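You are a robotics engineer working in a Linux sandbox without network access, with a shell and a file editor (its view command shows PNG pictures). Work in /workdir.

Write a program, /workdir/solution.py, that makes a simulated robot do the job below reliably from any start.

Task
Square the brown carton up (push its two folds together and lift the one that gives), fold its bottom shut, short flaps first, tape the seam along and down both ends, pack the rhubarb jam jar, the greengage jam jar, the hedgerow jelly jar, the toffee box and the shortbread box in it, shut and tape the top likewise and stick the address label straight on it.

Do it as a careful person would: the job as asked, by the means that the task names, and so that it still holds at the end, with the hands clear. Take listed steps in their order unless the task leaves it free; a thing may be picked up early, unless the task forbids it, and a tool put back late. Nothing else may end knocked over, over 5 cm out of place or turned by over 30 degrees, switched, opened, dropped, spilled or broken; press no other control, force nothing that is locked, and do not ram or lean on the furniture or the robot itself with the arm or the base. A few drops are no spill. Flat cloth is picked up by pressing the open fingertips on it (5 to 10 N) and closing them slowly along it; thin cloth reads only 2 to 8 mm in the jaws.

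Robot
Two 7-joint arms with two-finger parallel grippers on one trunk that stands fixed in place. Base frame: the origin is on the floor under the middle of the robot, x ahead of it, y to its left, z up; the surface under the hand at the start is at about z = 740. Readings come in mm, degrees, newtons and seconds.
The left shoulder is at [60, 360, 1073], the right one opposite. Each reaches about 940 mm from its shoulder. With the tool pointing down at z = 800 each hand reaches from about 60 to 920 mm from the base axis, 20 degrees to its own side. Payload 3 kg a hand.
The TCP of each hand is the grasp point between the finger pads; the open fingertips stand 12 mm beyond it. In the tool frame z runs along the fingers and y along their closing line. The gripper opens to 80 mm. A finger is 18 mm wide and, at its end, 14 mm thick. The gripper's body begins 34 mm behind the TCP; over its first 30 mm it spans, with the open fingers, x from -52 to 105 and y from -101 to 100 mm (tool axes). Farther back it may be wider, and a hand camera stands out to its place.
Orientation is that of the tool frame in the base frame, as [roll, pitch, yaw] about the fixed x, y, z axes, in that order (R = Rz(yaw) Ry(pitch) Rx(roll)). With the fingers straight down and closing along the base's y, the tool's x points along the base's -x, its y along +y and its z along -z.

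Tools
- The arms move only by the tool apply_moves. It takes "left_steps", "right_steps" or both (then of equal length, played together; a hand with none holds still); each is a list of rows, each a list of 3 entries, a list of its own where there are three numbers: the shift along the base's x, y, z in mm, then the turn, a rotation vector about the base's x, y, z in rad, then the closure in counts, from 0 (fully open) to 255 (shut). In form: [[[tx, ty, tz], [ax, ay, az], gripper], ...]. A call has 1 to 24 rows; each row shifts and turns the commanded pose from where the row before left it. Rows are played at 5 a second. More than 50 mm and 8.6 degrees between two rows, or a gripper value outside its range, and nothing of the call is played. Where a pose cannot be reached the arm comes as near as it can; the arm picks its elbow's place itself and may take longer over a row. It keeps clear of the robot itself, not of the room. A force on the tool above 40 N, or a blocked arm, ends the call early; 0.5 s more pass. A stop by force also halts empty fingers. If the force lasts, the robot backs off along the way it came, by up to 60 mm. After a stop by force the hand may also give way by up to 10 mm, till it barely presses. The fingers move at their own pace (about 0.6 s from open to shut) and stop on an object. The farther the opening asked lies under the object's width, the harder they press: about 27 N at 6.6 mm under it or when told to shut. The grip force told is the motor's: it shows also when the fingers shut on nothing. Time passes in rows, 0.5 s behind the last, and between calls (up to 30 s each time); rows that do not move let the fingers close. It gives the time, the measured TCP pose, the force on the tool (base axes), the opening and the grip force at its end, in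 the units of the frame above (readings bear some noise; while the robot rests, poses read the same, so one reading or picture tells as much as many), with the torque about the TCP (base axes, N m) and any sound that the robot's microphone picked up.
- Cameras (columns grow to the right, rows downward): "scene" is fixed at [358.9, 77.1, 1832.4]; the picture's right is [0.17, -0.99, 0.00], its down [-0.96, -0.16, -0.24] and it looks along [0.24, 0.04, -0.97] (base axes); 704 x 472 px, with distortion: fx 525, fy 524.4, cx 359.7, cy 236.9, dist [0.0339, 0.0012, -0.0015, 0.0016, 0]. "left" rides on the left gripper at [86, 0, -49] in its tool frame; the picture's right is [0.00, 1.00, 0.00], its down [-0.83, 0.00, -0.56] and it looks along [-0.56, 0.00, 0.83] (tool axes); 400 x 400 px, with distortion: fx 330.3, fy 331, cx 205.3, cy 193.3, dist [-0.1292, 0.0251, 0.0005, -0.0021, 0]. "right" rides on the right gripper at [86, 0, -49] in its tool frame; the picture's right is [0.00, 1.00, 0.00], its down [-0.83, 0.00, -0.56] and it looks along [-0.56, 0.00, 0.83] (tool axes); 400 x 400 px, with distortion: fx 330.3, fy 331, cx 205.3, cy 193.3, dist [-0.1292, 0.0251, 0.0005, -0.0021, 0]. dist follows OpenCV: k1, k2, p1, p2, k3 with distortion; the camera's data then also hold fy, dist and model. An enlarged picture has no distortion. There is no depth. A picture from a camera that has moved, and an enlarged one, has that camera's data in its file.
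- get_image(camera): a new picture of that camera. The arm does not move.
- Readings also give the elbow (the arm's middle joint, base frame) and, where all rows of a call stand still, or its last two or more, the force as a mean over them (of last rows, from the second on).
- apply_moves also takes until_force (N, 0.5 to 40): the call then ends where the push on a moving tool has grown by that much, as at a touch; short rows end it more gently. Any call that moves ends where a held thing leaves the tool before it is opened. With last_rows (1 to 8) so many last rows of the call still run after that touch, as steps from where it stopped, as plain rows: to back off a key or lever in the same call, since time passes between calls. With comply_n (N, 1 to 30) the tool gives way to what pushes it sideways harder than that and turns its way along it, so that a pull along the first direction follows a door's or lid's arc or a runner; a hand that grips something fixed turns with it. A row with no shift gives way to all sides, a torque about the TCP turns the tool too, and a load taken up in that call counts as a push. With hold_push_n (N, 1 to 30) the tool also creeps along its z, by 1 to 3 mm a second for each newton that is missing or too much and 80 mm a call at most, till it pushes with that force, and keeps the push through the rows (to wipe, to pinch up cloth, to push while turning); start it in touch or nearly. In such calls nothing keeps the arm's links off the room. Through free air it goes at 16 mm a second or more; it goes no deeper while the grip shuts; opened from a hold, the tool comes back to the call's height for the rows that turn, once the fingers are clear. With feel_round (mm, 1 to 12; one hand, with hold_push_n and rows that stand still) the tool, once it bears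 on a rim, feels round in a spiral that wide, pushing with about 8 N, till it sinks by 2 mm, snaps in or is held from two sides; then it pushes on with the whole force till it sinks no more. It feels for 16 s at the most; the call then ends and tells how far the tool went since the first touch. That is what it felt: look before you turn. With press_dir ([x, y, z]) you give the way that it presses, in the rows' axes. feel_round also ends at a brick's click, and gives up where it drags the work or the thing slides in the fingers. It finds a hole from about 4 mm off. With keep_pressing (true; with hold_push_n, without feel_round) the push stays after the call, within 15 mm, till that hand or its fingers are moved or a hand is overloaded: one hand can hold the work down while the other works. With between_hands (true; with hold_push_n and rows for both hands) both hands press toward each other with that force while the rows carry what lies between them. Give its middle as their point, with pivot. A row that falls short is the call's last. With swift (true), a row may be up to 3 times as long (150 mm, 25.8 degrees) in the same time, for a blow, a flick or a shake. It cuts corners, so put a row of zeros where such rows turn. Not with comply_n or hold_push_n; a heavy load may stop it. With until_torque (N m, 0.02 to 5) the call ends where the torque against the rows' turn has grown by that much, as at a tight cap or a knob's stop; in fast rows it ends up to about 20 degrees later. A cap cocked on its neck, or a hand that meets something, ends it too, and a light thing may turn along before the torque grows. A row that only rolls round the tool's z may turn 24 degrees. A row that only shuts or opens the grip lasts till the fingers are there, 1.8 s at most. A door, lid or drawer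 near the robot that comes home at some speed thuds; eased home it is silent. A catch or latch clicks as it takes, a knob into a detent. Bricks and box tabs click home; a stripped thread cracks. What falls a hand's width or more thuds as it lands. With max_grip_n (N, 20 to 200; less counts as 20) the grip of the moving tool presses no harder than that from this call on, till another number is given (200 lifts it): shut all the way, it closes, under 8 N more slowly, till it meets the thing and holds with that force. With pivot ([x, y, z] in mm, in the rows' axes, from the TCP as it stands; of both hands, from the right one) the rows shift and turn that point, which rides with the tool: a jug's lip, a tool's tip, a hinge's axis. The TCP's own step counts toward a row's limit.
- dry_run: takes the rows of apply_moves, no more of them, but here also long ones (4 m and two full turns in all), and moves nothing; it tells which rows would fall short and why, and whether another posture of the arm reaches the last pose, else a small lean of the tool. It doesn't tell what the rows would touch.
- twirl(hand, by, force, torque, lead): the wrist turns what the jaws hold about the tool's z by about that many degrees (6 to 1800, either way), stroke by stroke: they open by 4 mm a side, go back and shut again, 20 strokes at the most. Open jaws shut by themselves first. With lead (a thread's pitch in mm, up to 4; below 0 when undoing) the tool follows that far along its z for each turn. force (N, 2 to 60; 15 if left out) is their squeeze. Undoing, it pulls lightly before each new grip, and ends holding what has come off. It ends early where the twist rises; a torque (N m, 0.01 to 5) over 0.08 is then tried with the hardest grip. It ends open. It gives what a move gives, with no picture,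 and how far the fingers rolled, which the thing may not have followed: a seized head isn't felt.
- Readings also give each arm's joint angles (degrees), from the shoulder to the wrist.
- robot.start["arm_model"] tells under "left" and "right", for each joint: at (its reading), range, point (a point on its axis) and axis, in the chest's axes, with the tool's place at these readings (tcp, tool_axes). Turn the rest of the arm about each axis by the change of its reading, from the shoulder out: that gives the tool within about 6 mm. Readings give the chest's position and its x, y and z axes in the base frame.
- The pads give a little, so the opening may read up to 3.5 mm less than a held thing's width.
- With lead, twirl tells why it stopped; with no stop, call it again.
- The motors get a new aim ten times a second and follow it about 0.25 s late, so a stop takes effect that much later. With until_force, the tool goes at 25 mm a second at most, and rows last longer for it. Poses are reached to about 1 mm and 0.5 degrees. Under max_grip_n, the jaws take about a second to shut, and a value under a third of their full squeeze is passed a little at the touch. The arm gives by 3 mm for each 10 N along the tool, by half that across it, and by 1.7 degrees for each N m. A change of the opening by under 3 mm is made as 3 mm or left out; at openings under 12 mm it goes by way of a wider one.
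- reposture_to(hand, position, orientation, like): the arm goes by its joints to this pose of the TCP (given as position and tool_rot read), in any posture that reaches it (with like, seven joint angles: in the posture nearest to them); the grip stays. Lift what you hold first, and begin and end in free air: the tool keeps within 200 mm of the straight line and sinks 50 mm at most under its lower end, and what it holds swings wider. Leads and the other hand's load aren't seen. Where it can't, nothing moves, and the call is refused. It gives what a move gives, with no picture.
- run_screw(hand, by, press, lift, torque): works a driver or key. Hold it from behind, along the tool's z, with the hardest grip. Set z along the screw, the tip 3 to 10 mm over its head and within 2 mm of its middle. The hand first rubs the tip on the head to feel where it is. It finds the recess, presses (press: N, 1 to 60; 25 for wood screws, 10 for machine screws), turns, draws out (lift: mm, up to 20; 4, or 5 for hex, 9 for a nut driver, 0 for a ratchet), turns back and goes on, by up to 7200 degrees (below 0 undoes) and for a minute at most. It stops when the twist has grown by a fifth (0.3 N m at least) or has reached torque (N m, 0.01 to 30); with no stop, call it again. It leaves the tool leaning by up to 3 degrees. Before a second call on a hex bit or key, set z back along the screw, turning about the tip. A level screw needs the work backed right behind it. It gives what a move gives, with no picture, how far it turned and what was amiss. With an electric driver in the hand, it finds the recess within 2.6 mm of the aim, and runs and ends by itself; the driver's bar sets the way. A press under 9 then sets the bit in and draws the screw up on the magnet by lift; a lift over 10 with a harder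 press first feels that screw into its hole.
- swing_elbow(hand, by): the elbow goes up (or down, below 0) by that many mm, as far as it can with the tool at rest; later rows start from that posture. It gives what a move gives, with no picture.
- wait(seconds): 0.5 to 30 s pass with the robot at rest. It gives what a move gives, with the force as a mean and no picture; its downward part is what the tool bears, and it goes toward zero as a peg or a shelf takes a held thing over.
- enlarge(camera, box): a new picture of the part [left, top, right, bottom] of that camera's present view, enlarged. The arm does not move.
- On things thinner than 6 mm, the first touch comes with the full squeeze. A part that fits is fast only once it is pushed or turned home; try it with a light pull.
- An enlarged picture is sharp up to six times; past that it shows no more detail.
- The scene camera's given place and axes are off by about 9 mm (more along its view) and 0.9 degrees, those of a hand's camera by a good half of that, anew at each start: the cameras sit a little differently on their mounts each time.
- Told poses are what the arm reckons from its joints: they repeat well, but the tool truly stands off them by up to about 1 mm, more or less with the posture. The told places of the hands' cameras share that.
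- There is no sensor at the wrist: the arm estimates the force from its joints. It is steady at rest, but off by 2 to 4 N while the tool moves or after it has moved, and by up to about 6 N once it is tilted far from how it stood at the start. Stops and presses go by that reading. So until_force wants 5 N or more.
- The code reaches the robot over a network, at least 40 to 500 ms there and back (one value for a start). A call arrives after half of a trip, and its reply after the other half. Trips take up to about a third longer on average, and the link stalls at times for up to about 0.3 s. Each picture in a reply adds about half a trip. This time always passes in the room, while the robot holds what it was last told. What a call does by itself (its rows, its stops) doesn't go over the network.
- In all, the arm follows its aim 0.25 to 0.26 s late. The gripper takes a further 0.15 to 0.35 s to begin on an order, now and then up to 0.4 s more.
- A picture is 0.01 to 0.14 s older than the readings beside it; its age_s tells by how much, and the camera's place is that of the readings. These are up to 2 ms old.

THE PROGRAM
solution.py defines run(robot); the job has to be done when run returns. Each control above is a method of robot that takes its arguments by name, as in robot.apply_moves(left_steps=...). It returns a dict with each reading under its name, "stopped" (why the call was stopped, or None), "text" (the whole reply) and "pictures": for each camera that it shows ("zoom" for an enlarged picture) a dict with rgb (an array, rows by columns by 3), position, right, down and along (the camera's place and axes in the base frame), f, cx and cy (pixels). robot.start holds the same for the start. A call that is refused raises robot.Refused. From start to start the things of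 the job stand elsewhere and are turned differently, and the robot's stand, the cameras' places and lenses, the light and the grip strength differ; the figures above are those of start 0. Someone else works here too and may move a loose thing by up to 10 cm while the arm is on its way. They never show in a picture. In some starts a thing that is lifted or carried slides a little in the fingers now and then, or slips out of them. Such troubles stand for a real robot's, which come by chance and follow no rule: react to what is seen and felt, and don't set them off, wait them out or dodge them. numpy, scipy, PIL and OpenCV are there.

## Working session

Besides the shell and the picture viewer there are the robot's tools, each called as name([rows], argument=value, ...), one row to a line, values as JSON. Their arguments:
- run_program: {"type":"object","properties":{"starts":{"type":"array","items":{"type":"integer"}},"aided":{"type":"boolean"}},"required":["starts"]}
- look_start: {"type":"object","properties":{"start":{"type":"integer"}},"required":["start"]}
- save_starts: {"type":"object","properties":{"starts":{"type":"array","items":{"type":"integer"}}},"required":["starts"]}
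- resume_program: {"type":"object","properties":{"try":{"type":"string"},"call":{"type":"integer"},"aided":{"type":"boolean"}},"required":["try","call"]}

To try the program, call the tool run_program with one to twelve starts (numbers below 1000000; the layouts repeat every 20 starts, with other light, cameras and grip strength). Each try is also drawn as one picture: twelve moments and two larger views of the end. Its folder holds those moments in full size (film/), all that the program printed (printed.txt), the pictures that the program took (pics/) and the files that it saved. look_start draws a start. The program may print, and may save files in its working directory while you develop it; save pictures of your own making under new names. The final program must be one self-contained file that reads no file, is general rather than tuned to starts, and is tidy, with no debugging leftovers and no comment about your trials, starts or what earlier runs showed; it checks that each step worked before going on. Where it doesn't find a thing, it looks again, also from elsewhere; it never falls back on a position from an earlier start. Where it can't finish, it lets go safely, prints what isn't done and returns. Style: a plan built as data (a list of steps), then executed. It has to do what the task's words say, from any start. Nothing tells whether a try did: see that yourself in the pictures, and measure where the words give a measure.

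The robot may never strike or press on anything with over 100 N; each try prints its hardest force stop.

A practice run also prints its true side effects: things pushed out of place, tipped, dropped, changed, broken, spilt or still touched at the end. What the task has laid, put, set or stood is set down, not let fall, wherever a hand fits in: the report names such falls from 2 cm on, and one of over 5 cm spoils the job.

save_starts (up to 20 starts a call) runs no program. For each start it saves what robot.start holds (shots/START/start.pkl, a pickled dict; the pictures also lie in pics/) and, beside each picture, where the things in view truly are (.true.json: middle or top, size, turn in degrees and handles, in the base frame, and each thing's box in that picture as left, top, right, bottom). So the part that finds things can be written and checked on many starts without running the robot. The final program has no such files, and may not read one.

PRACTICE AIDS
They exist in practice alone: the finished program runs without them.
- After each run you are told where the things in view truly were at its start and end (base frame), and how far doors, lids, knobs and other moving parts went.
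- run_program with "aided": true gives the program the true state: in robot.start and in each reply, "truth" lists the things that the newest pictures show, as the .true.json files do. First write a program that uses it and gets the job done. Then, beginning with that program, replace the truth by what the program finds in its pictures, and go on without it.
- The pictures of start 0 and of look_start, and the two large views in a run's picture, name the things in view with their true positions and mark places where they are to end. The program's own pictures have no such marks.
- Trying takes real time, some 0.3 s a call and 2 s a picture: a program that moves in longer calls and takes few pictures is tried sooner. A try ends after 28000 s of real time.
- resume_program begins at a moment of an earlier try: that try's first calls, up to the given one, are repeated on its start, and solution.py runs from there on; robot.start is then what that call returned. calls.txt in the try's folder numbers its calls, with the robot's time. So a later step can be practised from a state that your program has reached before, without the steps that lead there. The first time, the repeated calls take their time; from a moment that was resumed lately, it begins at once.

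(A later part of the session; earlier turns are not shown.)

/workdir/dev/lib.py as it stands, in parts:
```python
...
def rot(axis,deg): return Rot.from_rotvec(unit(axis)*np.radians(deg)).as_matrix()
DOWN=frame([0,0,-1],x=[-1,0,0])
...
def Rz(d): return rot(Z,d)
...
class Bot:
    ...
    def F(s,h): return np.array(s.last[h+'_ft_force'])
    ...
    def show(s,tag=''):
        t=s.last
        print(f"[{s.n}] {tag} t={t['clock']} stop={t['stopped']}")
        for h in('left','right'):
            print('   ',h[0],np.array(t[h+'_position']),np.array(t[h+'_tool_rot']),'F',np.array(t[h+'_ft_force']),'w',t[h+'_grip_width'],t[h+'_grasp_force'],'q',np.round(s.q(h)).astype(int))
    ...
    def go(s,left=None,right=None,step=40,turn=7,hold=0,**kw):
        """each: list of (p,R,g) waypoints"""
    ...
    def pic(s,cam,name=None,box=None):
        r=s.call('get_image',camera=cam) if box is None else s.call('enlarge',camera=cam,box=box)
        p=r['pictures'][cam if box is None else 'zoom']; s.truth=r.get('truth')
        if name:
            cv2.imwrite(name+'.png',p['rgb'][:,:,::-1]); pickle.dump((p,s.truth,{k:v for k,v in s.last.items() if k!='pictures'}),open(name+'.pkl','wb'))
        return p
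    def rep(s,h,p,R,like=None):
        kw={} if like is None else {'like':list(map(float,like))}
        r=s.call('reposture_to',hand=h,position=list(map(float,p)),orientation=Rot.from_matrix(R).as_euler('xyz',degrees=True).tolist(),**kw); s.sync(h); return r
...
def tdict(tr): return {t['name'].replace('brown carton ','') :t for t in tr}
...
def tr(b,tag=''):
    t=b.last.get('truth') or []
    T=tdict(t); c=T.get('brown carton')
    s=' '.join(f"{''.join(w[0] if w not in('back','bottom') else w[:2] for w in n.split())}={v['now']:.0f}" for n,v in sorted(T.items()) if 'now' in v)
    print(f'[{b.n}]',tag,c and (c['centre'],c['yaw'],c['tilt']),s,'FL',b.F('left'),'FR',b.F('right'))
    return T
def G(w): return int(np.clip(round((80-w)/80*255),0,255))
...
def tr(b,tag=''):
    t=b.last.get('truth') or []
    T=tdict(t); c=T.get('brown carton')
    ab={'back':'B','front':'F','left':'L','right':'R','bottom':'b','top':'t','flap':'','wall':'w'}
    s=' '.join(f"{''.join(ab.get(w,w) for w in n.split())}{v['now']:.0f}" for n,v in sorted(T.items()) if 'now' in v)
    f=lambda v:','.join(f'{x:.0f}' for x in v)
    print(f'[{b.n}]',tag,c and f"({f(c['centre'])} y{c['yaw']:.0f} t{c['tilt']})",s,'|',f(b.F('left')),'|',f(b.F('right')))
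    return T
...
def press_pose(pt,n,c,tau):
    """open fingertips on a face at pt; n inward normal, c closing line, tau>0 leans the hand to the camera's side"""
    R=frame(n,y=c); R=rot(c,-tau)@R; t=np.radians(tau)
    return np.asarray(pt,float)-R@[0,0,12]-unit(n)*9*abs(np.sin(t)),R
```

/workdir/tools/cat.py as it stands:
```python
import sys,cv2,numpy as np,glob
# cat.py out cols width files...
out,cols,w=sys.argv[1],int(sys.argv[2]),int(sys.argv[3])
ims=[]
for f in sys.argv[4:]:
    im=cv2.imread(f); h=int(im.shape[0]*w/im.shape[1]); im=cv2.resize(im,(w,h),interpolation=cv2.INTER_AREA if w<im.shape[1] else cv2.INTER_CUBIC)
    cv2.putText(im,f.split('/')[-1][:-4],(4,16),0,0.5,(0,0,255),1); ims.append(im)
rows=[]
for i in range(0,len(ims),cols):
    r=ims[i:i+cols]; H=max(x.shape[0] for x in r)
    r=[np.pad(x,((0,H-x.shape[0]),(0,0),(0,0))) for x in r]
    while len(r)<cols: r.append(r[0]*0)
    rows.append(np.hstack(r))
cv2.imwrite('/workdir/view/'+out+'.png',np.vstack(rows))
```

```bash
cd /workdir && cat > solution.py <<'E'
import sys; sys.path.insert(0,'/workdir/dev')
from lib import *
def run(robot):
    b=Bot(robot); b.go(left=(None,None,G(50)),right=(None,None,G(50))); T=tr(b); b.show()
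    c=np.array(T['brown carton']['centre']); c[2]=740; Q=Rz(T['brown carton']['yaw']+90)
    ly=(T['left wall']['centre'][1]+T['right wall']['centre'][1])/2; c[1]=ly
    def hands(a,half,lift):
        t=np.radians(a); Ra=rot(Y,a); mid=np.array([0,0,131*np.sin(t)+83.5*np.cos(t)+lift]); out={}
        for h,s in(('left',1),('right',-1)):
            p,R=press_pose(mid+Ra@[-4,s*half,14],-s*Y,rot(Y,a-40)@X*-s,25); out[h]=(c+Q@p,Q@R)
        return out
    def play(L,**kw): return b.go(left=[e['left'] for e in L],right=[e['right'] for e in L],**kw)
    a0=hands(0,150,0)
    b.go(left=[(np.r_[b.p['left'][:2],1000],),(np.r_[a0['left'][0][:2],1000],Rz(45)@DOWN),(a0['left'][0]+[0,0,100],a0['left'][1]),a0['left']],
         right=[(np.r_[b.p['right'][:2],1000],),(np.r_[a0['right'][0][:2],1000],Rz(-45)@DOWN),(a0['right'][0]+[0,0,100],a0['right'][1]),a0['right']]); b.show()
    for half in (122,118,115):
        play([hands(0,half,0)],step=10,hold=3); tr(b,half)
    play([hands(0,half,15)],step=10); tr(b)
    play([hands(a,half,15) for a in (15,30,45)]); tr(b)
    play([hands(a,half,15) for a in (60,75,90)]); tr(b)
    play([hands(90,half,0)],step=5,hold=2); tr(b); b.show()
    play([hands(90,150,0)],step=10); T=tr(b)
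    a0=hands(90,170,0)
    b.go(left=[(a0['left'][0]+[0,0,160],),(c+[30,200,1040-740],DOWN,0)],right=[(a0['right'][0]+[0,0,160],),(c+[30,-200,1040-740],DOWN,0)]); T=tr(b)
    for n,v in T.items():
        if 'pivot' in v: print(n,v['centre'],v['pivot'])
    b.pic('scene','s1')
E
```

```text
(no output)
```

resume_program(try="016_start3", call=48, aided=true)

```text
start 3: the program ran to its end; ended at 159 s after 13 calls; force stops 1, the hardest at 57 N; side effects: none; picture: runs/021_start3/film.png
truly, at the start (base frame, mm): brown carton middle [604.0, 57.0, 742.0], turned -76.0 degrees; rhubarb jam jar middle [482.0, 299.0, 771.0], turned -50.0 degrees; brown carton inside top [560.0, 46.0, 823.0], turned -76.0 degrees; greengage jam jar middle [597.0, 236.0, 771.0], turned 162.0 degrees; hedgerow jelly jar middle [454.0, 211.0, 771.0], turned 11.0 degrees; toffee box middle [644.0, 324.0, 770.0], turned 15.0 degrees; shortbread box middle [739.0, 379.0, 767.0], turned -131.0 degrees; address label middle [685.0, -470.0, 815.0], turned -90.0 degrees; brown carton back bottom flap middle [554.0, -120.0, 751.0], turned to 0.0 degrees (shut 90.0, open 0.0); brown carton back wall middle [642.0, -98.0, 751.0], turned to 178.0 degrees (shut 90.0, open 0.0); brown carton left top flap middle [680.0, 112.0, 748.0], turned to 0.0 degrees (shut 90.0, open 0.0); brown carton left wall middle [595.0, 91.0, 748.0], turned to 2.0 degrees (shut 90.0, open 0.0); red tape gun middle [615.0, -311.0, 769.0], turned -1.0 degrees; brown carton front bottom flap middle [515.0, 35.0, 742.0], turned to 0.0 degrees (shut 90.0, open 0.0); brown carton left bottom flap middle [510.0, 70.0, 748.0], turned to 0.0 degrees (shut 90.0, open 0.0); brown carton front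 top flap middle [692.0, 79.0, 742.0], turned to 0.0 degrees (shut 90.0, open 0.0)
truly, at the end (base frame, mm): brown carton middle [554.0, 107.0, 742.0], turned -91.0 degrees; rhubarb jam jar middle [440.0, 419.0, 771.0], turned -50.0 degrees; greengage jam jar middle [650.0, 420.0, 771.0], turned 162.0 degrees; hedgerow jelly jar middle [510.0, 420.0, 771.0], turned 11.0 degrees; toffee box middle [725.0, 410.0, 770.0], turned 0.0 degrees; shortbread box middle [816.0, 400.0, 767.0], turned 180.0 degrees; address label middle [685.0, -470.0, 815.0], turned -90.0 degrees; brown carton right top flap middle [640.0, -9.0, 823.0], turned to 1.4 degrees (shut 90.0, open 0.0); brown carton left top flap middle [642.0, 223.0, 824.0], turned to 1.3 degrees (shut 90.0, open 0.0); brown carton back top flap middle [645.0, 108.0, 905.0], turned to 0.0 degrees (shut 90.0, open 0.0); brown carton right wall middle [553.0, -9.0, 824.0], turned to 90.5 degrees (shut 90.0, open 0.0); brown carton left wall middle [555.0, 225.0, 824.0], turned to 90.5 degrees (shut 90.0, open 0.0); brown carton back wall middle [554.0, 109.0, 905.0], turned to 89.5 degrees (shut 90.0, open 0.0); brown carton left bottom flap middle [467.0, 225.0, 824.0], turned to -0.0 degrees (shut 90.0, open 0.0); brown carton right bottom flap middle [465.0, -8.0, 824.0], turned to 0.0 degrees (shut 90.0, open 0.0); brown carton back bottom flap middle [462.0, 109.0, 905.0], turned to 0.2 degrees (shut 90.0, open 0.0)
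truly, parts that move: brown carton back bottom flap turns from 90 (shut) to 0 (open) degrees: 0 at the start, 0 to 0.2 on the way, 0.2 at the end; brown carton back wall turns from 90 (shut) to 0 (open) degrees: 178 at the start, 89.5 to 178 on the way, 89.5 at the end; brown carton left top flap turns from 90 (shut) to 0 (open) degrees: 0 at the start, 0 to 3.1 on the way, 1.3 at the end; brown carton left wall turns from 90 (shut) to 0 (open) degrees: 2 at the start, 2 to 90.5 on the way, 90.5 at the end; brown carton front bottom flap turns from 90 (shut) to 0 (open) degrees: 0 at the start, 0 to 0.1 on the way, 0.1 at the end; brown carton left bottom flap turns from 90 (shut) to 0 (open) degrees: 0 at the start, 0 to 0 on the way, -0 at the end; brown carton front top flap turns from 90 (shut) to 0 (open) degrees: 0 at the start, 0 to 0.2 on the way, 0.2 at the end; brown carton right wall turns from 90 (shut) to 0 (open) degrees: 85.3 at the start, 84.6 to 90.5 on the way, 90.5 at the end
[1]  (597,113,742 y-91 t0) Bb0 Bt0 Bw95 Fb0 Ft0 Lw85 Rb0 Rt0 Rw85 | -0,-1,-0 | -0,0,-1
[1]  t=132.8 stop=None
    l [449.7 451.2 998.3] [179.7   0.1 179.9] F [-0.1 -1.4 -0.5] w 49.9 0.1 q [-68 -34  55 150  33  56 -38]
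    r [593.2  23.7 921.3] [-179.    -0.5  179.1] F [-0.3  0.2 -0.8] w 49.9 0.1 q [ 29  29   7 101  -5  52  40]
[2]  t=138.0 stop=None
    l [592.9 272.8 841.7] [-116.9  -44.  -144.8] F [ 2.6 -2.9  1.4] w 49.9 0.0 q [-142  -43  132  128  106   95  -15]
    r [586.8 -57.7 841.3] [116.9 -44.1 143.3] F [-1.8  1.3 -0.5] w 49.9 0.1 q [  5  32  14 124 113  52 -22]
[3] 122 (597,113,742 y-91 t0) Bb0 Bt0 Bw94 Lb-0 Lt-0 Lw86 Rb0 Rt0 Rw86 | 3,-2,1 | -2,2,-1
[4] 118 (593,113,742 y-88 t0) Bb0 Bt0 Bw93 Lb-0 Lt-0 Lw87 Rb0 Rt0 Rw87 | 3,-0,0 | -2,1,1
[5] 115 (593,113,742 y-88 t0) Bb0 Bt0 Bw93 Lb-0 Lt-0 Lw87 Rb0 Rt0 Rw87 | 3,5,1 | -2,-5,-0
[6]  (592,113,742 y-89 t0) Bb0 Bt0 Bw93 Lb-0 Lt-0 Lw87 Rb0 Rt0 Rw87 | 2,3,-1 | -2,-5,-1
[7]  (583,108,742 y-87 t0) Bb0 Bt0 Bw95 Lb-0 Lt-0 Lw85 Rb0 Rt0 Rw85 | 1,-2,2 | -2,1,1
STOP stopped in row 8 (right hand): the force on the tool passed its limit at 57
[8]  (583,108,743 y-86 t1) Bb0 Bt0 Bw94 Lb-0 Lt-0 Lw86 Rb0 Rt0 Rw86 | 2,-4,1 | -4,1,7
[9]  (554,107,742 y-91 t0) Bt0 Bw90 Lb-0 Lt3 Lw90 Rb0 Rt2 Rw90 | 2,1,12 | -2,-4,13
[9]  t=151.3 stop=None
    l [617.6 238.7 883.5] [109.4 -36.1 -32.2] F [ 1.8  1.1 12.2] w 50.7 2.9 q [-148  -56  130   97   86  120   80]
    r [612.2 -24.6 881.1] [-108.8  -35.5   30.2] F [-2.3 -3.5 13.2] w 51.0 3.7 q [ 4 43 12 99 70 75 94]
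[10]  (554,107,742 y-91 t0) Bt0 Bw90 Lb-0 Lt1 Lw90 Rb0 Rt1 Rw90 | 3,-4,1 | -2,3,2
[12]  (554,107,742 y-91 t0) Bt0 Bw90 Lb-0 Lt1 Lw90 Rb0 Rt1 Rw90 | 0,-1,1 | 1,-0,0
right top flap [640.0, -9.0, 823.0] [599.0, -10.0, 824.0]
left top flap [642.0, 223.0, 824.0] [602.0, 224.0, 824.0]
back top flap [645.0, 108.0, 905.0] [604.0, 108.0, 905.0]
right wall [553.0, -9.0, 824.0] [553.0, -8.0, 743.0]
left wall [555.0, 225.0, 824.0] [555.0, 224.0, 904.0]
back wall [554.0, 109.0, 905.0] [553.0, -6.0, 903.0]
left bottom flap [467.0, 225.0, 824.0] [508.0, 225.0, 824.0]
right bottom flap [465.0, -8.0, 824.0] [506.0, -9.0, 824.0]
```

```bash
cd /workdir && python3 tools/cat.py a 4 450 runs/021_start3/film/{04,05,06,07,08,09,10,11}*.png; head -20 runs/021_start3/printed.txt
```

```text
[1]  (597,113,742 y-91 t0) Bb0 Bt0 Bw95 Fb0 Ft0 Lw85 Rb0 Rt0 Rw85 | -0,-1,-0 | -0,0,-1
[1]  t=132.8 stop=None
    l [449.7 451.2 998.3] [179.7   0.1 179.9] F [-0.1 -1.4 -0.5] w 49.9 0.1 q [-68 -34  55 150  33  56 -38]
    r [593.2  23.7 921.3] [-179.    -0.5  179.1] F [-0.3  0.2 -0.8] w 49.9 0.1 q [ 29  29   7 101  -5  52  40]
[2]  t=138.0 stop=None
    l [592.9 272.8 841.7] [-116.9  -44.  -144.8] F [ 2.6 -2.9  1.4] w 49.9 0.0 q [-142  -43  132  128  106   95  -15]
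    r [586.8 -57.7 841.3] [116.9 -44.1 143.3] F [-1.8  1.3 -0.5] w 49.9 0.1 q [  5  32  14 124 113  52 -22]
[3] 122 (597,113,742 y-91 t0) Bb0 Bt0 Bw94 Lb-0 Lt-0 Lw86 Rb0 Rt0 Rw86 | 3,-2,1 | -2,2,-1
[4] 118 (593,113,742 y-88 t0) Bb0 Bt0 Bw93 Lb-0 Lt-0 Lw87 Rb0 Rt0 Rw87 | 3,-0,0 | -2,1,1
[5] 115 (593,113,742 y-88 t0) Bb0 Bt0 Bw93 Lb-0 Lt-0 Lw87 Rb0 Rt0 Rw87 | 3,5,1 | -2,-5,-0
[6]  (592,113,742 y-89 t0) Bb0 Bt0 Bw93 Lb-0 Lt-0 Lw87 Rb0 Rt0 Rw87 | 2,3,-1 | -2,-5,-1
[7]  (583,108,742 y-87 t0) Bb0 Bt0 Bw95 Lb-0 Lt-0 Lw85 Rb0 Rt0 Rw85 | 1,-2,2 | -2,1,1
STOP stopped in row 8 (right hand): the force on the tool passed its limit at 57
[8]  (583,108,743 y-86 t1) Bb0 Bt0 Bw94 Lb-0 Lt-0 Lw86 Rb0 Rt0 Rw86 | 2,-4,1 | -4,1,7
[9]  (554,107,742 y-91 t0) Bt0 Bw90 Lb-0 Lt3 Lw90 Rb0 Rt2 Rw90 | 2,1,12 | -2,-4,13
[9]  t=151.3 stop=None
    l [617.6 238.7 883.5] [109.4 -36.1 -32.2] F [ 1.8  1.1 12.2] w 50.7 2.9 q [-148  -56  130   97   86  120   80]
    r [612.2 -24.6 881.1] [-108.8  -35.5   30.2] F [-2.3 -3.5 13.2] w 51.0 3.7 q [ 4 43 12 99 70 75 94]
[10]  (554,107,742 y-91 t0) Bt0 Bw90 Lb-0 Lt1 Lw90 Rb0 Rt1 Rw90 | 3,-4,1 | -2,3,2
[12]  (554,107,742 y-91 t0) Bt0 Bw90 Lb-0 Lt1 Lw90 Rb0 Rt1 Rw90 | 0,-1,1 | 1,-0,0
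```

View /workdir/view/a.png

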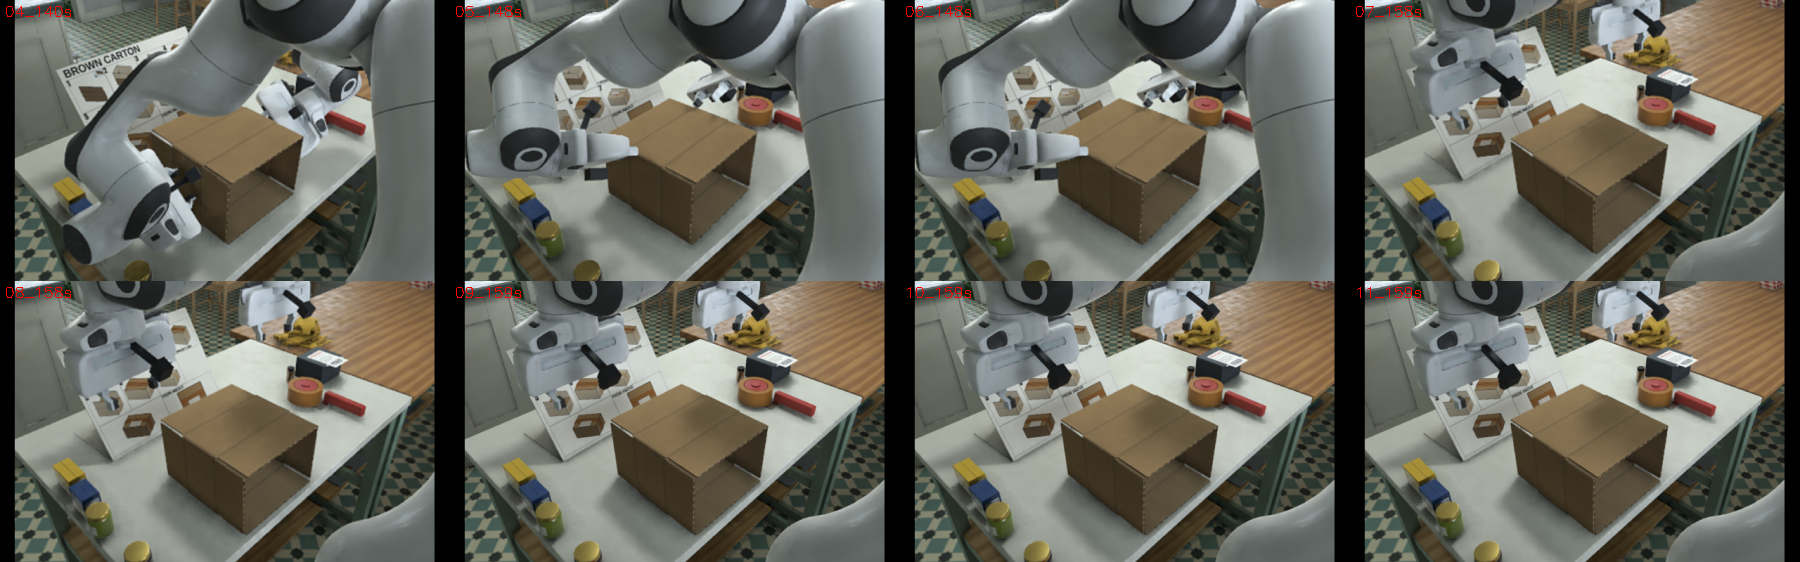

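```bash
cd /workdir && python3 - <<'E'
s=open('solution.py').read()
s=s.replace("""    a0=hands(0,150,0)
""","""    b.rep('left',[550,380,1000],DOWN,[0,0,0,130,0,50,0])
    a0=hands(0,150,0)
""").replace("for half in (122,118,115):","for half in (120,115,111,108):").replace("play([hands(0,half,15)],step=10); tr(b)","""play([hands(0,half,15)],step=5,hold=3); T=tr(b)
    b.show()
    if T['brown carton']['centre'][2]<748:
        b.pic('left','l'); b.pic('right','r'); return""")
open('solution.py','w').write(s)
E
```

```text
(no output)
```

resume_program(try="016_start3", call=48, aided=true)

```text
start 3: the program ran to its end; ended at 162 s after 15 calls; force stops 0; side effects: none; picture: runs/022_start3/film.png
truly, at the start (base frame, mm): brown carton middle [604.0, 57.0, 742.0], turned -76.0 degrees; rhubarb jam jar middle [482.0, 299.0, 771.0], turned -50.0 degrees; brown carton inside top [560.0, 46.0, 823.0], turned -76.0 degrees; greengage jam jar middle [597.0, 236.0, 771.0], turned 162.0 degrees; hedgerow jelly jar middle [454.0, 211.0, 771.0], turned 11.0 degrees; toffee box middle [644.0, 324.0, 770.0], turned 15.0 degrees; shortbread box middle [739.0, 379.0, 767.0], turned -131.0 degrees; address label middle [685.0, -470.0, 815.0], turned -90.0 degrees; brown carton back bottom flap middle [554.0, -120.0, 751.0], turned to 0.0 degrees (shut 90.0, open 0.0); brown carton back wall middle [642.0, -98.0, 751.0], turned to 178.0 degrees (shut 90.0, open 0.0); brown carton left top flap middle [680.0, 112.0, 748.0], turned to 0.0 degrees (shut 90.0, open 0.0); brown carton left wall middle [595.0, 91.0, 748.0], turned to 2.0 degrees (shut 90.0, open 0.0); red tape gun middle [615.0, -311.0, 769.0], turned -1.0 degrees; brown carton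 front bottom flap middle [515.0, 35.0, 742.0], turned to 0.0 degrees (shut 90.0, open 0.0); brown carton left bottom flap middle [510.0, 70.0, 748.0], turned to 0.0 degrees (shut 90.0, open 0.0); brown carton front top flap middle [692.0, 79.0, 742.0], turned to 0.0 degrees (shut 90.0, open 0.0)
truly, at the end (base frame, mm): brown carton middle [583.0, 155.0, 742.0], turned -97.0 degrees; rhubarb jam jar middle [440.0, 419.0, 771.0], turned -50.0 degrees; greengage jam jar middle [650.0, 420.0, 771.0], turned 162.0 degrees; hedgerow jelly jar middle [510.0, 420.0, 771.0], turned 11.0 degrees; toffee box middle [725.0, 410.0, 770.0], turned 0.0 degrees; shortbread box middle [816.0, 400.0, 767.0], turned 180.0 degrees; address label middle [685.0, -470.0, 815.0], turned -90.0 degrees; brown carton left wall middle [594.0, 245.0, 820.0], turned to 71.3 degrees (shut 90.0, open 0.0); brown carton back top flap middle [667.0, 92.0, 897.0], turned to 0.0 degrees (shut 90.0, open 0.0); brown carton left top flap middle [680.0, 233.0, 820.0], turned to 1.5 degrees (shut 90.0, open 0.0); brown carton right top flap middle [652.0, 3.0, 819.0], turned to 0.1 degrees (shut 90.0, open 0.0); brown carton back wall middle [576.0, 104.0, 897.0], turned to 108.7 degrees (shut 90.0, open 0.0); brown carton right wall middle [565.0, 13.0, 819.0], turned to 71.3 degrees (shut 90.0, open 0.0); brown carton left bottom flap middle [507.0, 256.0, 820.0], turned to 0.0 degrees (shut 90.0, open 0.0); brown carton back bottom flap middle [486.0, 115.0, 897.0], turned to 0.1 degrees (shut 90.0, open 0.0); brown carton right bottom flap middle [478.0, 25.0, 819.0], turned to 1.2 degrees (shut 90.0, open 0.0)
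truly, parts that move: brown carton back bottom flap turns from 90 (shut) to 0 (open) degrees: 0 at the start, 0 to 0.1 on the way, 0.1 at the end; brown carton back wall turns from 90 (shut) to 0 (open) degrees: 178 at the start, 92.3 to 178 on the way, 108.7 at the end; brown carton left top flap turns from 90 (shut) to 0 (open) degrees: 0 at the start, 0 to 3.6 on the way, 1.5 at the end; brown carton left wall turns from 90 (shut) to 0 (open) degrees: 2 at the start, 2 to 87.7 on the way, 71.3 at the end; brown carton front bottom flap turns from 90 (shut) to 0 (open) degrees: 0 at the start, 0 to 0.1 on the way, 0.1 at the end; brown carton left bottom flap turns from 90 (shut) to 0 (open) degrees: 0 at the start, 0 to 0 on the way, 0 at the end; brown carton front top flap turns from 90 (shut) to 0 (open) degrees: 0 at the start, 0 to 0.4 on the way, 0.3 at the end; brown carton right wall turns from 90 (shut) to 0 (open) degrees: 85.3 at the start, 58.4 to 87.7 on the way, 71.3 at the end
[1]  (597,113,742 y-91 t0) Bb0 Bt0 Bw95 Fb0 Ft0 Lw85 Rb0 Rt0 Rw85 | -0,-1,-0 | -0,0,-1
[1]  t=132.8 stop=None
    l [449.7 451.2 998.3] [179.7   0.1 179.9] F [-0.1 -1.4 -0.5] w 49.9 0.1 q [-68 -34  55 150  33  56 -38]
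    r [593.2  23.7 921.3] [-179.    -0.5  179.1] F [-0.3  0.2 -0.8] w 49.9 0.1 q [ 29  29   7 101  -5  52  40]
[3]  t=140.5 stop=None
    l [592.8 272.  841.7] [-116.4  -43.8 -145.6] F [ 3.2 -2.7  1.3] w 49.9 0.1 q [-16  30   7 127  87  67 -18]
    r [587.2 -57.9 842.1] [116.9 -44.1 143.1] F [-2.4  2.3 -0.4] w 49.9 0.1 q [  5  32  14 124 113  52 -22]
[4] 120 (597,113,742 y-91 t0) Bb0 Bt0 Bw94 Lb-0 Lt-0 Lw86 Rb0 Rt0 Rw86 | 3,-2,1 | -2,2,0
[5] 115 (597,112,742 y-89 t0) Bb0 Bt0 Bw92 Lb-0 Lt-0 Lw88 Rb0 Rt0 Rw88 | 2,4,1 | -2,-5,0
[6] 111 (597,111,742 y-89 t0) Bb0 Bt0 Bw92 Lb-0 Lt-0 Lw88 Rb0 Rt0 Rw88 | 2,11,2 | -2,-12,0
[7] 108 (605,119,775 y-84 t17) Bb0 Bw116 Fb0 Lb-0 Lt-0 Lw64 Rb2 Rt0 Rw64 | 2,2,2 | -2,-2,1
[8]  (605,120,777 y-84 t18) Bb0 Bw116 Fb0 Lb-0 Lt-0 Lw64 Rb2 Rt0 Rw64 | 2,-2,-0 | -3,1,-1
[8]  t=148.1 stop=None
    l [591.7 230.9 856.9] [-116.7  -43.9 -145.3] F [ 1.9 -2.3 -0.5] w 49.9 0.1 q [-13  28  10 128  91  64 -18]
    r [587.9 -16.4 856.3] [117.2 -44.1 142.8] F [-2.9  0.7 -0.9] w 49.9 0.0 q [  8  32  16 121 116  48 -21]
[9]  (571,146,797 y-84 t19) Bb0 Bw119 Lb-0 Lt-0 Lw61 Rb1 Rt0 Rw61 | 2,-1,0 | -2,1,-1
[10]  (583,156,766 y-97 t13) Bt0 Bw122 Ft0 Lb0 Lt3 Lw58 Rb1 Rt0 Rw58 | 6,3,15 | -5,-8,4
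[11]  (583,155,759 y-97 t9) Bt0 Bw118 Ft0 Lb0 Lt4 Lw62 Rb1 Rt0 Rw62 | 4,7,24 | -6,-13,3
[11]  t=154.5 stop=None
    l [620.5 236.5 886.9] [110.6 -36.8 -32.5] F [ 3.7  6.7 23.8] w 48.4 0.1 q [-10  41   4 100  58  91  87]
    r [613.8 -23.9 879. ] [-108.7  -35.9   30.5] F [ -5.7 -12.9   3.3] w 50.4 1.7 q [ 4 44 13 99 70 75 93]
[12]  (583,155,742 y-97 t0) Bt0 Bw109 Ft0 Lb0 Lt2 Lw71 Rb1 Rt0 Rw71 | 3,-5,1 | -3,4,2
[14]  (583,155,742 y-97 t0) Bb0 Bt0 Bw109 Lb0 Lt2 Lw71 Rb1 Rt0 Rw71 | 1,-0,-1 | -1,0,-0
left wall [594.0, 245.0, 820.0] [590.0, 218.0, 895.0]
back top flap [667.0, 92.0, 897.0] [626.0, 98.0, 897.0]
left top flap [680.0, 233.0, 820.0] [640.0, 239.0, 820.0]
right top flap [652.0, 3.0, 819.0] [611.0, 8.0, 819.0]
back wall [576.0, 104.0, 897.0] [562.0, -10.0, 895.0]
right wall [565.0, 13.0, 819.0] [568.0, 41.0, 743.0]
left bottom flap [507.0, 256.0, 820.0] [547.0, 251.0, 820.0]
back bottom flap [486.0, 115.0, 897.0] [526.0, 110.0, 897.0]
right bottom flap [478.0, 25.0, 819.0] [518.0, 19.0, 819.0]
```

```bash
cd /workdir && cat > solution.py <<'E'
import sys; sys.path.insert(0,'/workdir/dev')
from lib import *
def run(robot):
    b=Bot(robot); b.go(left=(None,None,G(50)),right=(None,None,G(50))); T=tr(b)
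    b.rep('left',[550,380,1000],DOWN,[0,0,0,130,0,50,0])
    c=np.array([597,109,740.]); Q=Rz(-1)
    def hands(half,z,tau,g):
        out={}
        for h,s in(('left',1),('right',-1)):
            p,R=press_pose([0,s*half,z],-s*Y,X*-s,tau); out[h]=(c+Q@p,Q@R,g)
        return out
    def play(L,**kw): return b.go(left=[e['left'] for e in L],right=[e['right'] for e in L],**kw)
    a0=hands(140,125,10,G(50))
    b.go(left=[(np.r_[a0['left'][0][:2],1000],Rz(45)@DOWN),(a0['left'][0]+[0,0,100],a0['left'][1]),a0['left']],
         right=[(np.r_[a0['right'][0][:2],1000],Rz(-45)@DOWN),(a0['right'][0]+[0,0,100],a0['right'][1]),a0['right']])
    for tau,g in ((0,G(50)),(4,G(50)),(12,G(50)),(25,G(50)),(0,255),(12,255)):
        print(tau,g)
        play([hands(125,125,tau,g)],step=10,hold=3); F0=b.F('left'),b.F('right')
        for z in (125,137,115):
            play([hands(114,z,tau,g)],step=4,hold=3); T=tdict(b.last['truth']); print('  ',z,T['brown carton']['centre'],T['brown carton']['tilt'],b.F('left')-F0[0],b.F('right')-F0[1])
        play([hands(125,z,tau,g)],step=10)
E
```

```text
(no output)
```

resume_program(try="016_start3", call=48, aided=true)

```text
start 3: the program ran to its end; ended at 191 s after 33 calls; force stops 0; side effects: none; picture: runs/023_start3/film.png
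truly, at the start (base frame, mm): brown carton middle [604.0, 57.0, 742.0], turned -76.0 degrees; rhubarb jam jar middle [482.0, 299.0, 771.0], turned -50.0 degrees; brown carton inside top [560.0, 46.0, 823.0], turned -76.0 degrees; greengage jam jar middle [597.0, 236.0, 771.0], turned 162.0 degrees; hedgerow jelly jar middle [454.0, 211.0, 771.0], turned 11.0 degrees; toffee box middle [644.0, 324.0, 770.0], turned 15.0 degrees; shortbread box middle [739.0, 379.0, 767.0], turned -131.0 degrees; address label middle [685.0, -470.0, 815.0], turned -90.0 degrees; brown carton back bottom flap middle [554.0, -120.0, 751.0], turned to 0.0 degrees (shut 90.0, open 0.0); brown carton back wall middle [642.0, -98.0, 751.0], turned to 178.0 degrees (shut 90.0, open 0.0); brown carton left top flap middle [680.0, 112.0, 748.0], turned to 0.0 degrees (shut 90.0, open 0.0); brown carton left wall middle [595.0, 91.0, 748.0], turned to 2.0 degrees (shut 90.0, open 0.0); red tape gun middle [615.0, -311.0, 769.0], turned -1.0 degrees; brown carton front bottom flap middle [515.0, 35.0, 742.0], turned to 0.0 degrees (shut 90.0, open 0.0); brown carton left bottom flap middle [510.0, 70.0, 748.0], turned to 0.0 degrees (shut 90.0, open 0.0); brown carton front top flap middle [692.0, 79.0, 742.0], turned to 0.0 degrees (shut 90.0, open 0.0)
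truly, at the end (base frame, mm): brown carton middle [602.0, 109.0, 742.0], turned -91.0 degrees; rhubarb jam jar middle [440.0, 419.0, 771.0], turned -50.0 degrees; greengage jam jar middle [650.0, 420.0, 771.0], turned 162.0 degrees; hedgerow jelly jar middle [510.0, 420.0, 771.0], turned 11.0 degrees; toffee box middle [725.0, 410.0, 770.0], turned 0.0 degrees; shortbread box middle [816.0, 400.0, 767.0], turned 180.0 degrees; brown carton right wall middle [600.0, -8.0, 824.0], turned to 89.7 degrees (shut 90.0, open 0.0); brown carton left wall middle [603.0, 226.0, 824.0], turned to 89.7 degrees (shut 90.0, open 0.0); brown carton left bottom flap middle [515.0, 227.0, 824.0], turned to -0.0 degrees (shut 90.0, open 0.0); brown carton right bottom flap middle [513.0, -7.0, 823.0], turned to 0.0 degrees (shut 90.0, open 0.0); brown carton right top flap middle [688.0, -9.0, 823.0], turned to 0.0 degrees (shut 90.0, open 0.0); brown carton left top flap middle [690.0, 225.0, 824.0], turned to -0.0 degrees (shut 90.0, open 0.0); brown carton back wall middle [602.0, 109.0, 905.0], turned to 90.3 degrees (shut 90.0, open 0.0); brown carton back bottom flap middle [510.0, 110.0, 905.0], turned to 0.0 degrees (shut 90.0, open 0.0); brown carton back top flap middle [693.0, 108.0, 905.0], turned to 0.0 degrees (shut 90.0, open 0.0); brown carton front bottom flap middle [510.0, 110.0, 742.0], turned to 0.1 degrees (shut 90.0, open 0.0)
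truly, parts that move: brown carton back bottom flap turns from 90 (shut) to 0 (open) degrees: 0 at the start, 0 to 0 on the way, 0 at the end; brown carton back wall turns from 90 (shut) to 0 (open) degrees: 178 at the start, 89.7 to 178 on the way, 90.3 at the end; brown carton left top flap turns from 90 (shut) to 0 (open) degrees: 0 at the start, 0 to 0 on the way, -0 at the end; brown carton left wall turns from 90 (shut) to 0 (open) degrees: 2 at the start, 2 to 90.3 on the way, 89.7 at the end; brown carton front bottom flap turns from 90 (shut) to 0 (open) degrees: 0 at the start, 0 to 0.1 on the way, 0.1 at the end; brown carton left bottom flap turns from 90 (shut) to 0 (open) degrees: 0 at the start, 0 to 0 on the way, -0 at the end; brown carton front top flap turns from 90 (shut) to 0 (open) degrees: 0 at the start, 0 to 0.2 on the way, 0.2 at the end; brown carton right wall turns from 90 (shut) to 0 (open) degrees: 85.3 at the start, 85.3 to 90.3 on the way, 89.7 at the end
[1]  (597,113,742 y-91 t0) Bb0 Bt0 Bw95 Fb0 Ft0 Lw85 Rb0 Rt0 Rw85 | -0,-1,-0 | -0,0,-1
0 96
   125 [598.0, 113.0, 742.0] 0 [0.1 9.3 1.3] [ 0.1 -8.5  2.3]
   137 [598.0, 109.0, 753.0] 0 [ 0.   7.3 -2.7] [ 0.9 -7.3 -0.3]
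   115 [598.0, 109.0, 742.0] 0 [0.2 8.6 8. ] [ 0.5 -8.8  7.8]
4 96
   125 [599.0, 109.0, 742.0] 0 [ 0.6 10.5  2.2] [-1.9 -9.2  3.1]
   137 [599.0, 109.0, 753.0] 0 [ 0.3  8.9 -0.9] [ 0.2 -8.8 -1.9]
   115 [599.0, 109.0, 742.0] 0 [0.5 8.2 6.8] [-0.9 -9.1  4.9]
12 96
   125 [600.0, 109.0, 742.0] 0 [0.1 9.4 0.4] [-2.  -8.8  1.9]
   137 [600.0, 110.0, 753.0] 0 [ 0.7  9.3 -2.2] [-1.9 -7.2 -2. ]
   115 [600.0, 109.0, 742.0] 0 [ 0.7 10.2  9.2] [-0.3 -9.9  6.9]
25 96
   125 [600.0, 109.0, 742.0] 0 [ 0.6 10.4  0.4] [-0.2 -9.2 -1.3]
   137 [600.0, 110.0, 742.0] 0 [-1.  10.2 -0.9] [ 0.9 -8.5 -0.7]
   115 [600.0, 110.0, 742.0] 0 [-0.6  9.5  2.9] [ 0.1 -8.5 -1.6]
0 255
   125 [600.0, 109.0, 742.0] 0 [ 0.8 10.3  1.7] [ 1.2 -9.   2.3]
   137 [601.0, 109.0, 753.0] 0 [ 0.   9.1 -2. ] [-0.1 -7.4 -1.4]
   115 [601.0, 109.0, 742.0] 0 [0.2 9.7 9.2] [  1.5 -10.    8.6]
12 255
   125 [602.0, 109.0, 742.0] 0 [ 0.7 10.   1.3] [ -1.2 -10.1   1.9]
   137 [602.0, 110.0, 753.0] 0 [ 0.6  9.1 -0.9] [ -1.  -10.6  -0.2]
   115 [602.0, 110.0, 742.0] 0 [-0.8  9.4 10.3] [-1.  -9.7  9. ]
```

```bash
cd /workdir
cat > solution.py <<'E'
import sys; sys.path.insert(0,'/workdir/dev')
from lib import *
def run(robot):
    b=Bot(robot); b.go(left=(None,None,G(50)),right=(None,None,G(50))); T=tr(b)
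    b.rep('left',[550,380,1000],DOWN,[0,0,0,130,0,50,0])
    c=np.array([597,109,740.]); Q=Rz(-1)
    def hands(a,half,lift):
        t=np.radians(a); Ra=rot(Y,a); mid=np.array([0,0,131*np.sin(t)+83.5*np.cos(t)+lift]); out={}
        for h,s in(('left',1),('right',-1)):
            p,R=press_pose(mid+Ra@[0,s*half,35],-s*Y,Ra@X*s,np.interp(a,[0,90],[-10,0])); out[h]=(c+Q@p,Q@R)
        return out
    def play(L,**kw): return b.go(left=[e['left'] for e in L],right=[e['right'] for e in L],**kw)
    a0=hands(0,135,0)
    b.go(left=[(np.r_[a0['left'][0][:2],1000],Rz(-90)@DOWN),(a0['left'][0]+[0,0,100],a0['left'][1]),a0['left']],
         right=[(np.r_[a0['right'][0][:2],1000],Rz(-60)@DOWN),(a0['right'][0]+[0,0,140],Rz(-150)@DOWN),(a0['right'][0]+[0,0,100],a0['right'][1]),a0['right']][:1]+[(a0['right'][0]+[0,0,100],a0['right'][1]),a0['right']]) if 0 else None
    b.rep('right',a0['right'][0]+[0,-20,110],a0['right'][1],[-16,47,41,113,74,36,-144])
    b.rep('left',a0['left'][0]+[0,20,110],a0['left'][1],[-14,35,10,119,70,66,-149])
    play([a0]); b.show()
    for half in (120,114):
        play([hands(0,half,0)],step=5,hold=3); tr(b,half)
    play([hands(0,half,15)],step=5,hold=1); T=tr(b)
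    if T['brown carton']['centre'][2]<748: return
    play([hands(a,half,15) for a in (15,30,45)]); tr(b)
    play([hands(a,half,15) for a in (60,75,90)]); tr(b)
    play([hands(90,half,0)],step=5,hold=2); tr(b); b.show()
    play([hands(90,150,0)],step=10); T=tr(b)
    a0=hands(90,170,0)
    b.go(left=[(a0['left'][0]+[0,0,160],),(c+[30,200,1040-740],DOWN,0)],right=[(a0['right'][0]+[0,0,160],),(c+[30,-200,1040-740],DOWN,0)]); T=tr(b); b.show()
    for n,v in T.items():
        if 'pivot' in v: print(n,v['centre'],v['pivot'])
E
```

```text
(no output)
```

resume_program(try="016_start3", call=48, aided=true)

```text
start 3: the program ran to its end; ended at 150 s after 8 calls; force stops 1, the hardest at 50 N; side effects: parcel back is still touched; parcel back bottom is still touched; picture: runs/024_start3/film.png
truly, at the start (base frame, mm): brown carton middle [604.0, 57.0, 742.0], turned -76.0 degrees; rhubarb jam jar middle [482.0, 299.0, 771.0], turned -50.0 degrees; brown carton inside top [560.0, 46.0, 823.0], turned -76.0 degrees; greengage jam jar middle [597.0, 236.0, 771.0], turned 162.0 degrees; hedgerow jelly jar middle [454.0, 211.0, 771.0], turned 11.0 degrees; toffee box middle [644.0, 324.0, 770.0], turned 15.0 degrees; shortbread box middle [739.0, 379.0, 767.0], turned -131.0 degrees; address label middle [685.0, -470.0, 815.0], turned -90.0 degrees; brown carton back bottom flap middle [554.0, -120.0, 751.0], turned to 0.0 degrees (shut 90.0, open 0.0); brown carton back wall middle [642.0, -98.0, 751.0], turned to 178.0 degrees (shut 90.0, open 0.0); brown carton left top flap middle [680.0, 112.0, 748.0], turned to 0.0 degrees (shut 90.0, open 0.0); brown carton left wall middle [595.0, 91.0, 748.0], turned to 2.0 degrees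 (shut 90.0, open 0.0); red tape gun middle [615.0, -311.0, 769.0], turned -1.0 degrees; brown carton front bottom flap middle [515.0, 35.0, 742.0], turned to 0.0 degrees (shut 90.0, open 0.0); brown carton left bottom flap middle [510.0, 70.0, 748.0], turned to 0.0 degrees (shut 90.0, open 0.0); brown carton front top flap middle [692.0, 79.0, 742.0], turned to 0.0 degrees (shut 90.0, open 0.0)
truly, at the end (base frame, mm): brown carton middle [542.0, 191.0, 742.0], turned -68.0 degrees; rhubarb jam jar middle [440.0, 419.0, 771.0], turned -50.0 degrees; brown carton inside top [501.0, 174.0, 823.0], turned -68.0 degrees; greengage jam jar middle [650.0, 420.0, 771.0], turned 162.0 degrees; hedgerow jelly jar middle [510.0, 420.0, 771.0], turned 11.0 degrees; toffee box middle [725.0, 410.0, 770.0], turned 0.0 degrees; shortbread box middle [816.0, 400.0, 767.0], turned 180.0 degrees; brown carton left top flap middle [600.0, 280.0, 802.0], turned to 1.6 degrees (shut 90.0, open 0.0); brown carton right wall middle [608.0, 32.0, 800.0], turned to 46.0 degrees (shut 90.0, open 0.0); brown carton right bottom flap middle [527.0, -1.0, 800.0], turned to -0.0 degrees (shut 90.0, open 0.0); brown carton back wall middle [584.0, 89.0, 861.0], turned to 134.0 degrees (shut 90.0, open 0.0); brown carton left wall middle [519.0, 247.0, 803.0], turned to 46.0 degrees (shut 90.0, open 0.0); brown carton back bottom flap middle [500.0, 54.0, 861.0], turned to 0.0 degrees (shut 90.0, open 0.0); brown carton back top flap middle [669.0, 124.0, 861.0], turned to 0.0 degrees (shut 90.0, open 0.0); brown carton front top flap middle [626.0, 226.0, 742.0], turned to -0.0 degrees (shut 90.0, open 0.0); brown carton right top flap middle [688.0, 66.0, 800.0], turned to -0.0 degrees (shut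 90.0, open 0.0)
truly, parts that move: brown carton back bottom flap turns from 90 (shut) to 0 (open) degrees: 0 at the start, 0 to 0 on the way, 0 at the end; brown carton back wall turns from 90 (shut) to 0 (open) degrees: 178 at the start, 94.7 to 178 on the way, 134 at the end; brown carton left top flap turns from 90 (shut) to 0 (open) degrees: 0 at the start, 0 to 2.1 on the way, 1.6 at the end; brown carton left wall turns from 90 (shut) to 0 (open) degrees: 2 at the start, 2 to 85.3 on the way, 46 at the end; brown carton front bottom flap turns from 90 (shut) to 0 (open) degrees: 0 at the start, 0 to 0.2 on the way, 0.2 at the end; brown carton left bottom flap turns from 90 (shut) to 0 (open) degrees: 0 at the start, 0 to 0 on the way, -0 at the end; brown carton front top flap turns from 90 (shut) to 0 (open) degrees: 0 at the start, 0 to 1 on the way, -0 at the end; brown carton right wall turns from 90 (shut) to 0 (open) degrees: 85.3 at the start, 38 to 85.3 on the way, 46 at the end
[1]  (597,113,742 y-91 t0) Bb0 Bt0 Bw95 Fb0 Ft0 Lw85 Rb0 Rt0 Rw85 | -0,-1,-0 | -0,0,-1
[5]  t=145.0 stop=None
    l [599.1 258.2 861.1] [178.3  80.1  87.3] F [ 2.8 -4.2  2.3] w 49.9 0.0 q [ -24   38   16  115   69   79 -151]
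    r [592.9 -36.7 858.5] [-178.    80.   -88.2] F [-1.7  3.3  1.4] w 49.9 0.0 q [ -47   79   69  120   34   22 -130]
[6] 120 (542,195,742 y-67 t0) Bb0 Bw142 Ft0 Lt2 Lw38 Rb0 Rt0 Rw38 | 2,-2,2 | -2,3,0
[7] 114 (542,191,742 y-67 t0) Bb0 Bw142 Ft-0 Lt2 Lw38 Rb0 Rt0 Rw38 | 1,-3,2 | -3,3,1
[8]  (542,191,742 y-68 t0) Bb0 Bt0 Bw134 Ft-0 Lt2 Lw46 Rb-0 Rw46 | 3,-3,0 | -2,1,0
```

```bash
cd /workdir && python3 - <<'E'
s=open('solution.py').read()
i=s.index("    b.go(left=[(np.r_[a0['left'][0][:2],1000],Rz(-90)"); j=s.index("    play([a0]); b.show()")
s=s[:i]+"""    b.mv('right',[593,0,1020])
    b.go(left=[([597,300,1020],Rz(-90)@DOWN),(a0['left'][0]+[0,20,100],a0['left'][1])],
         right=[([597,-80,1020],Rz(90)@DOWN),(a0['right'][0]+[0,-20,100],a0['right'][1])])
"""+s[j:]
open('solution.py','w').write(s)
E
```

```text
(no output)
```

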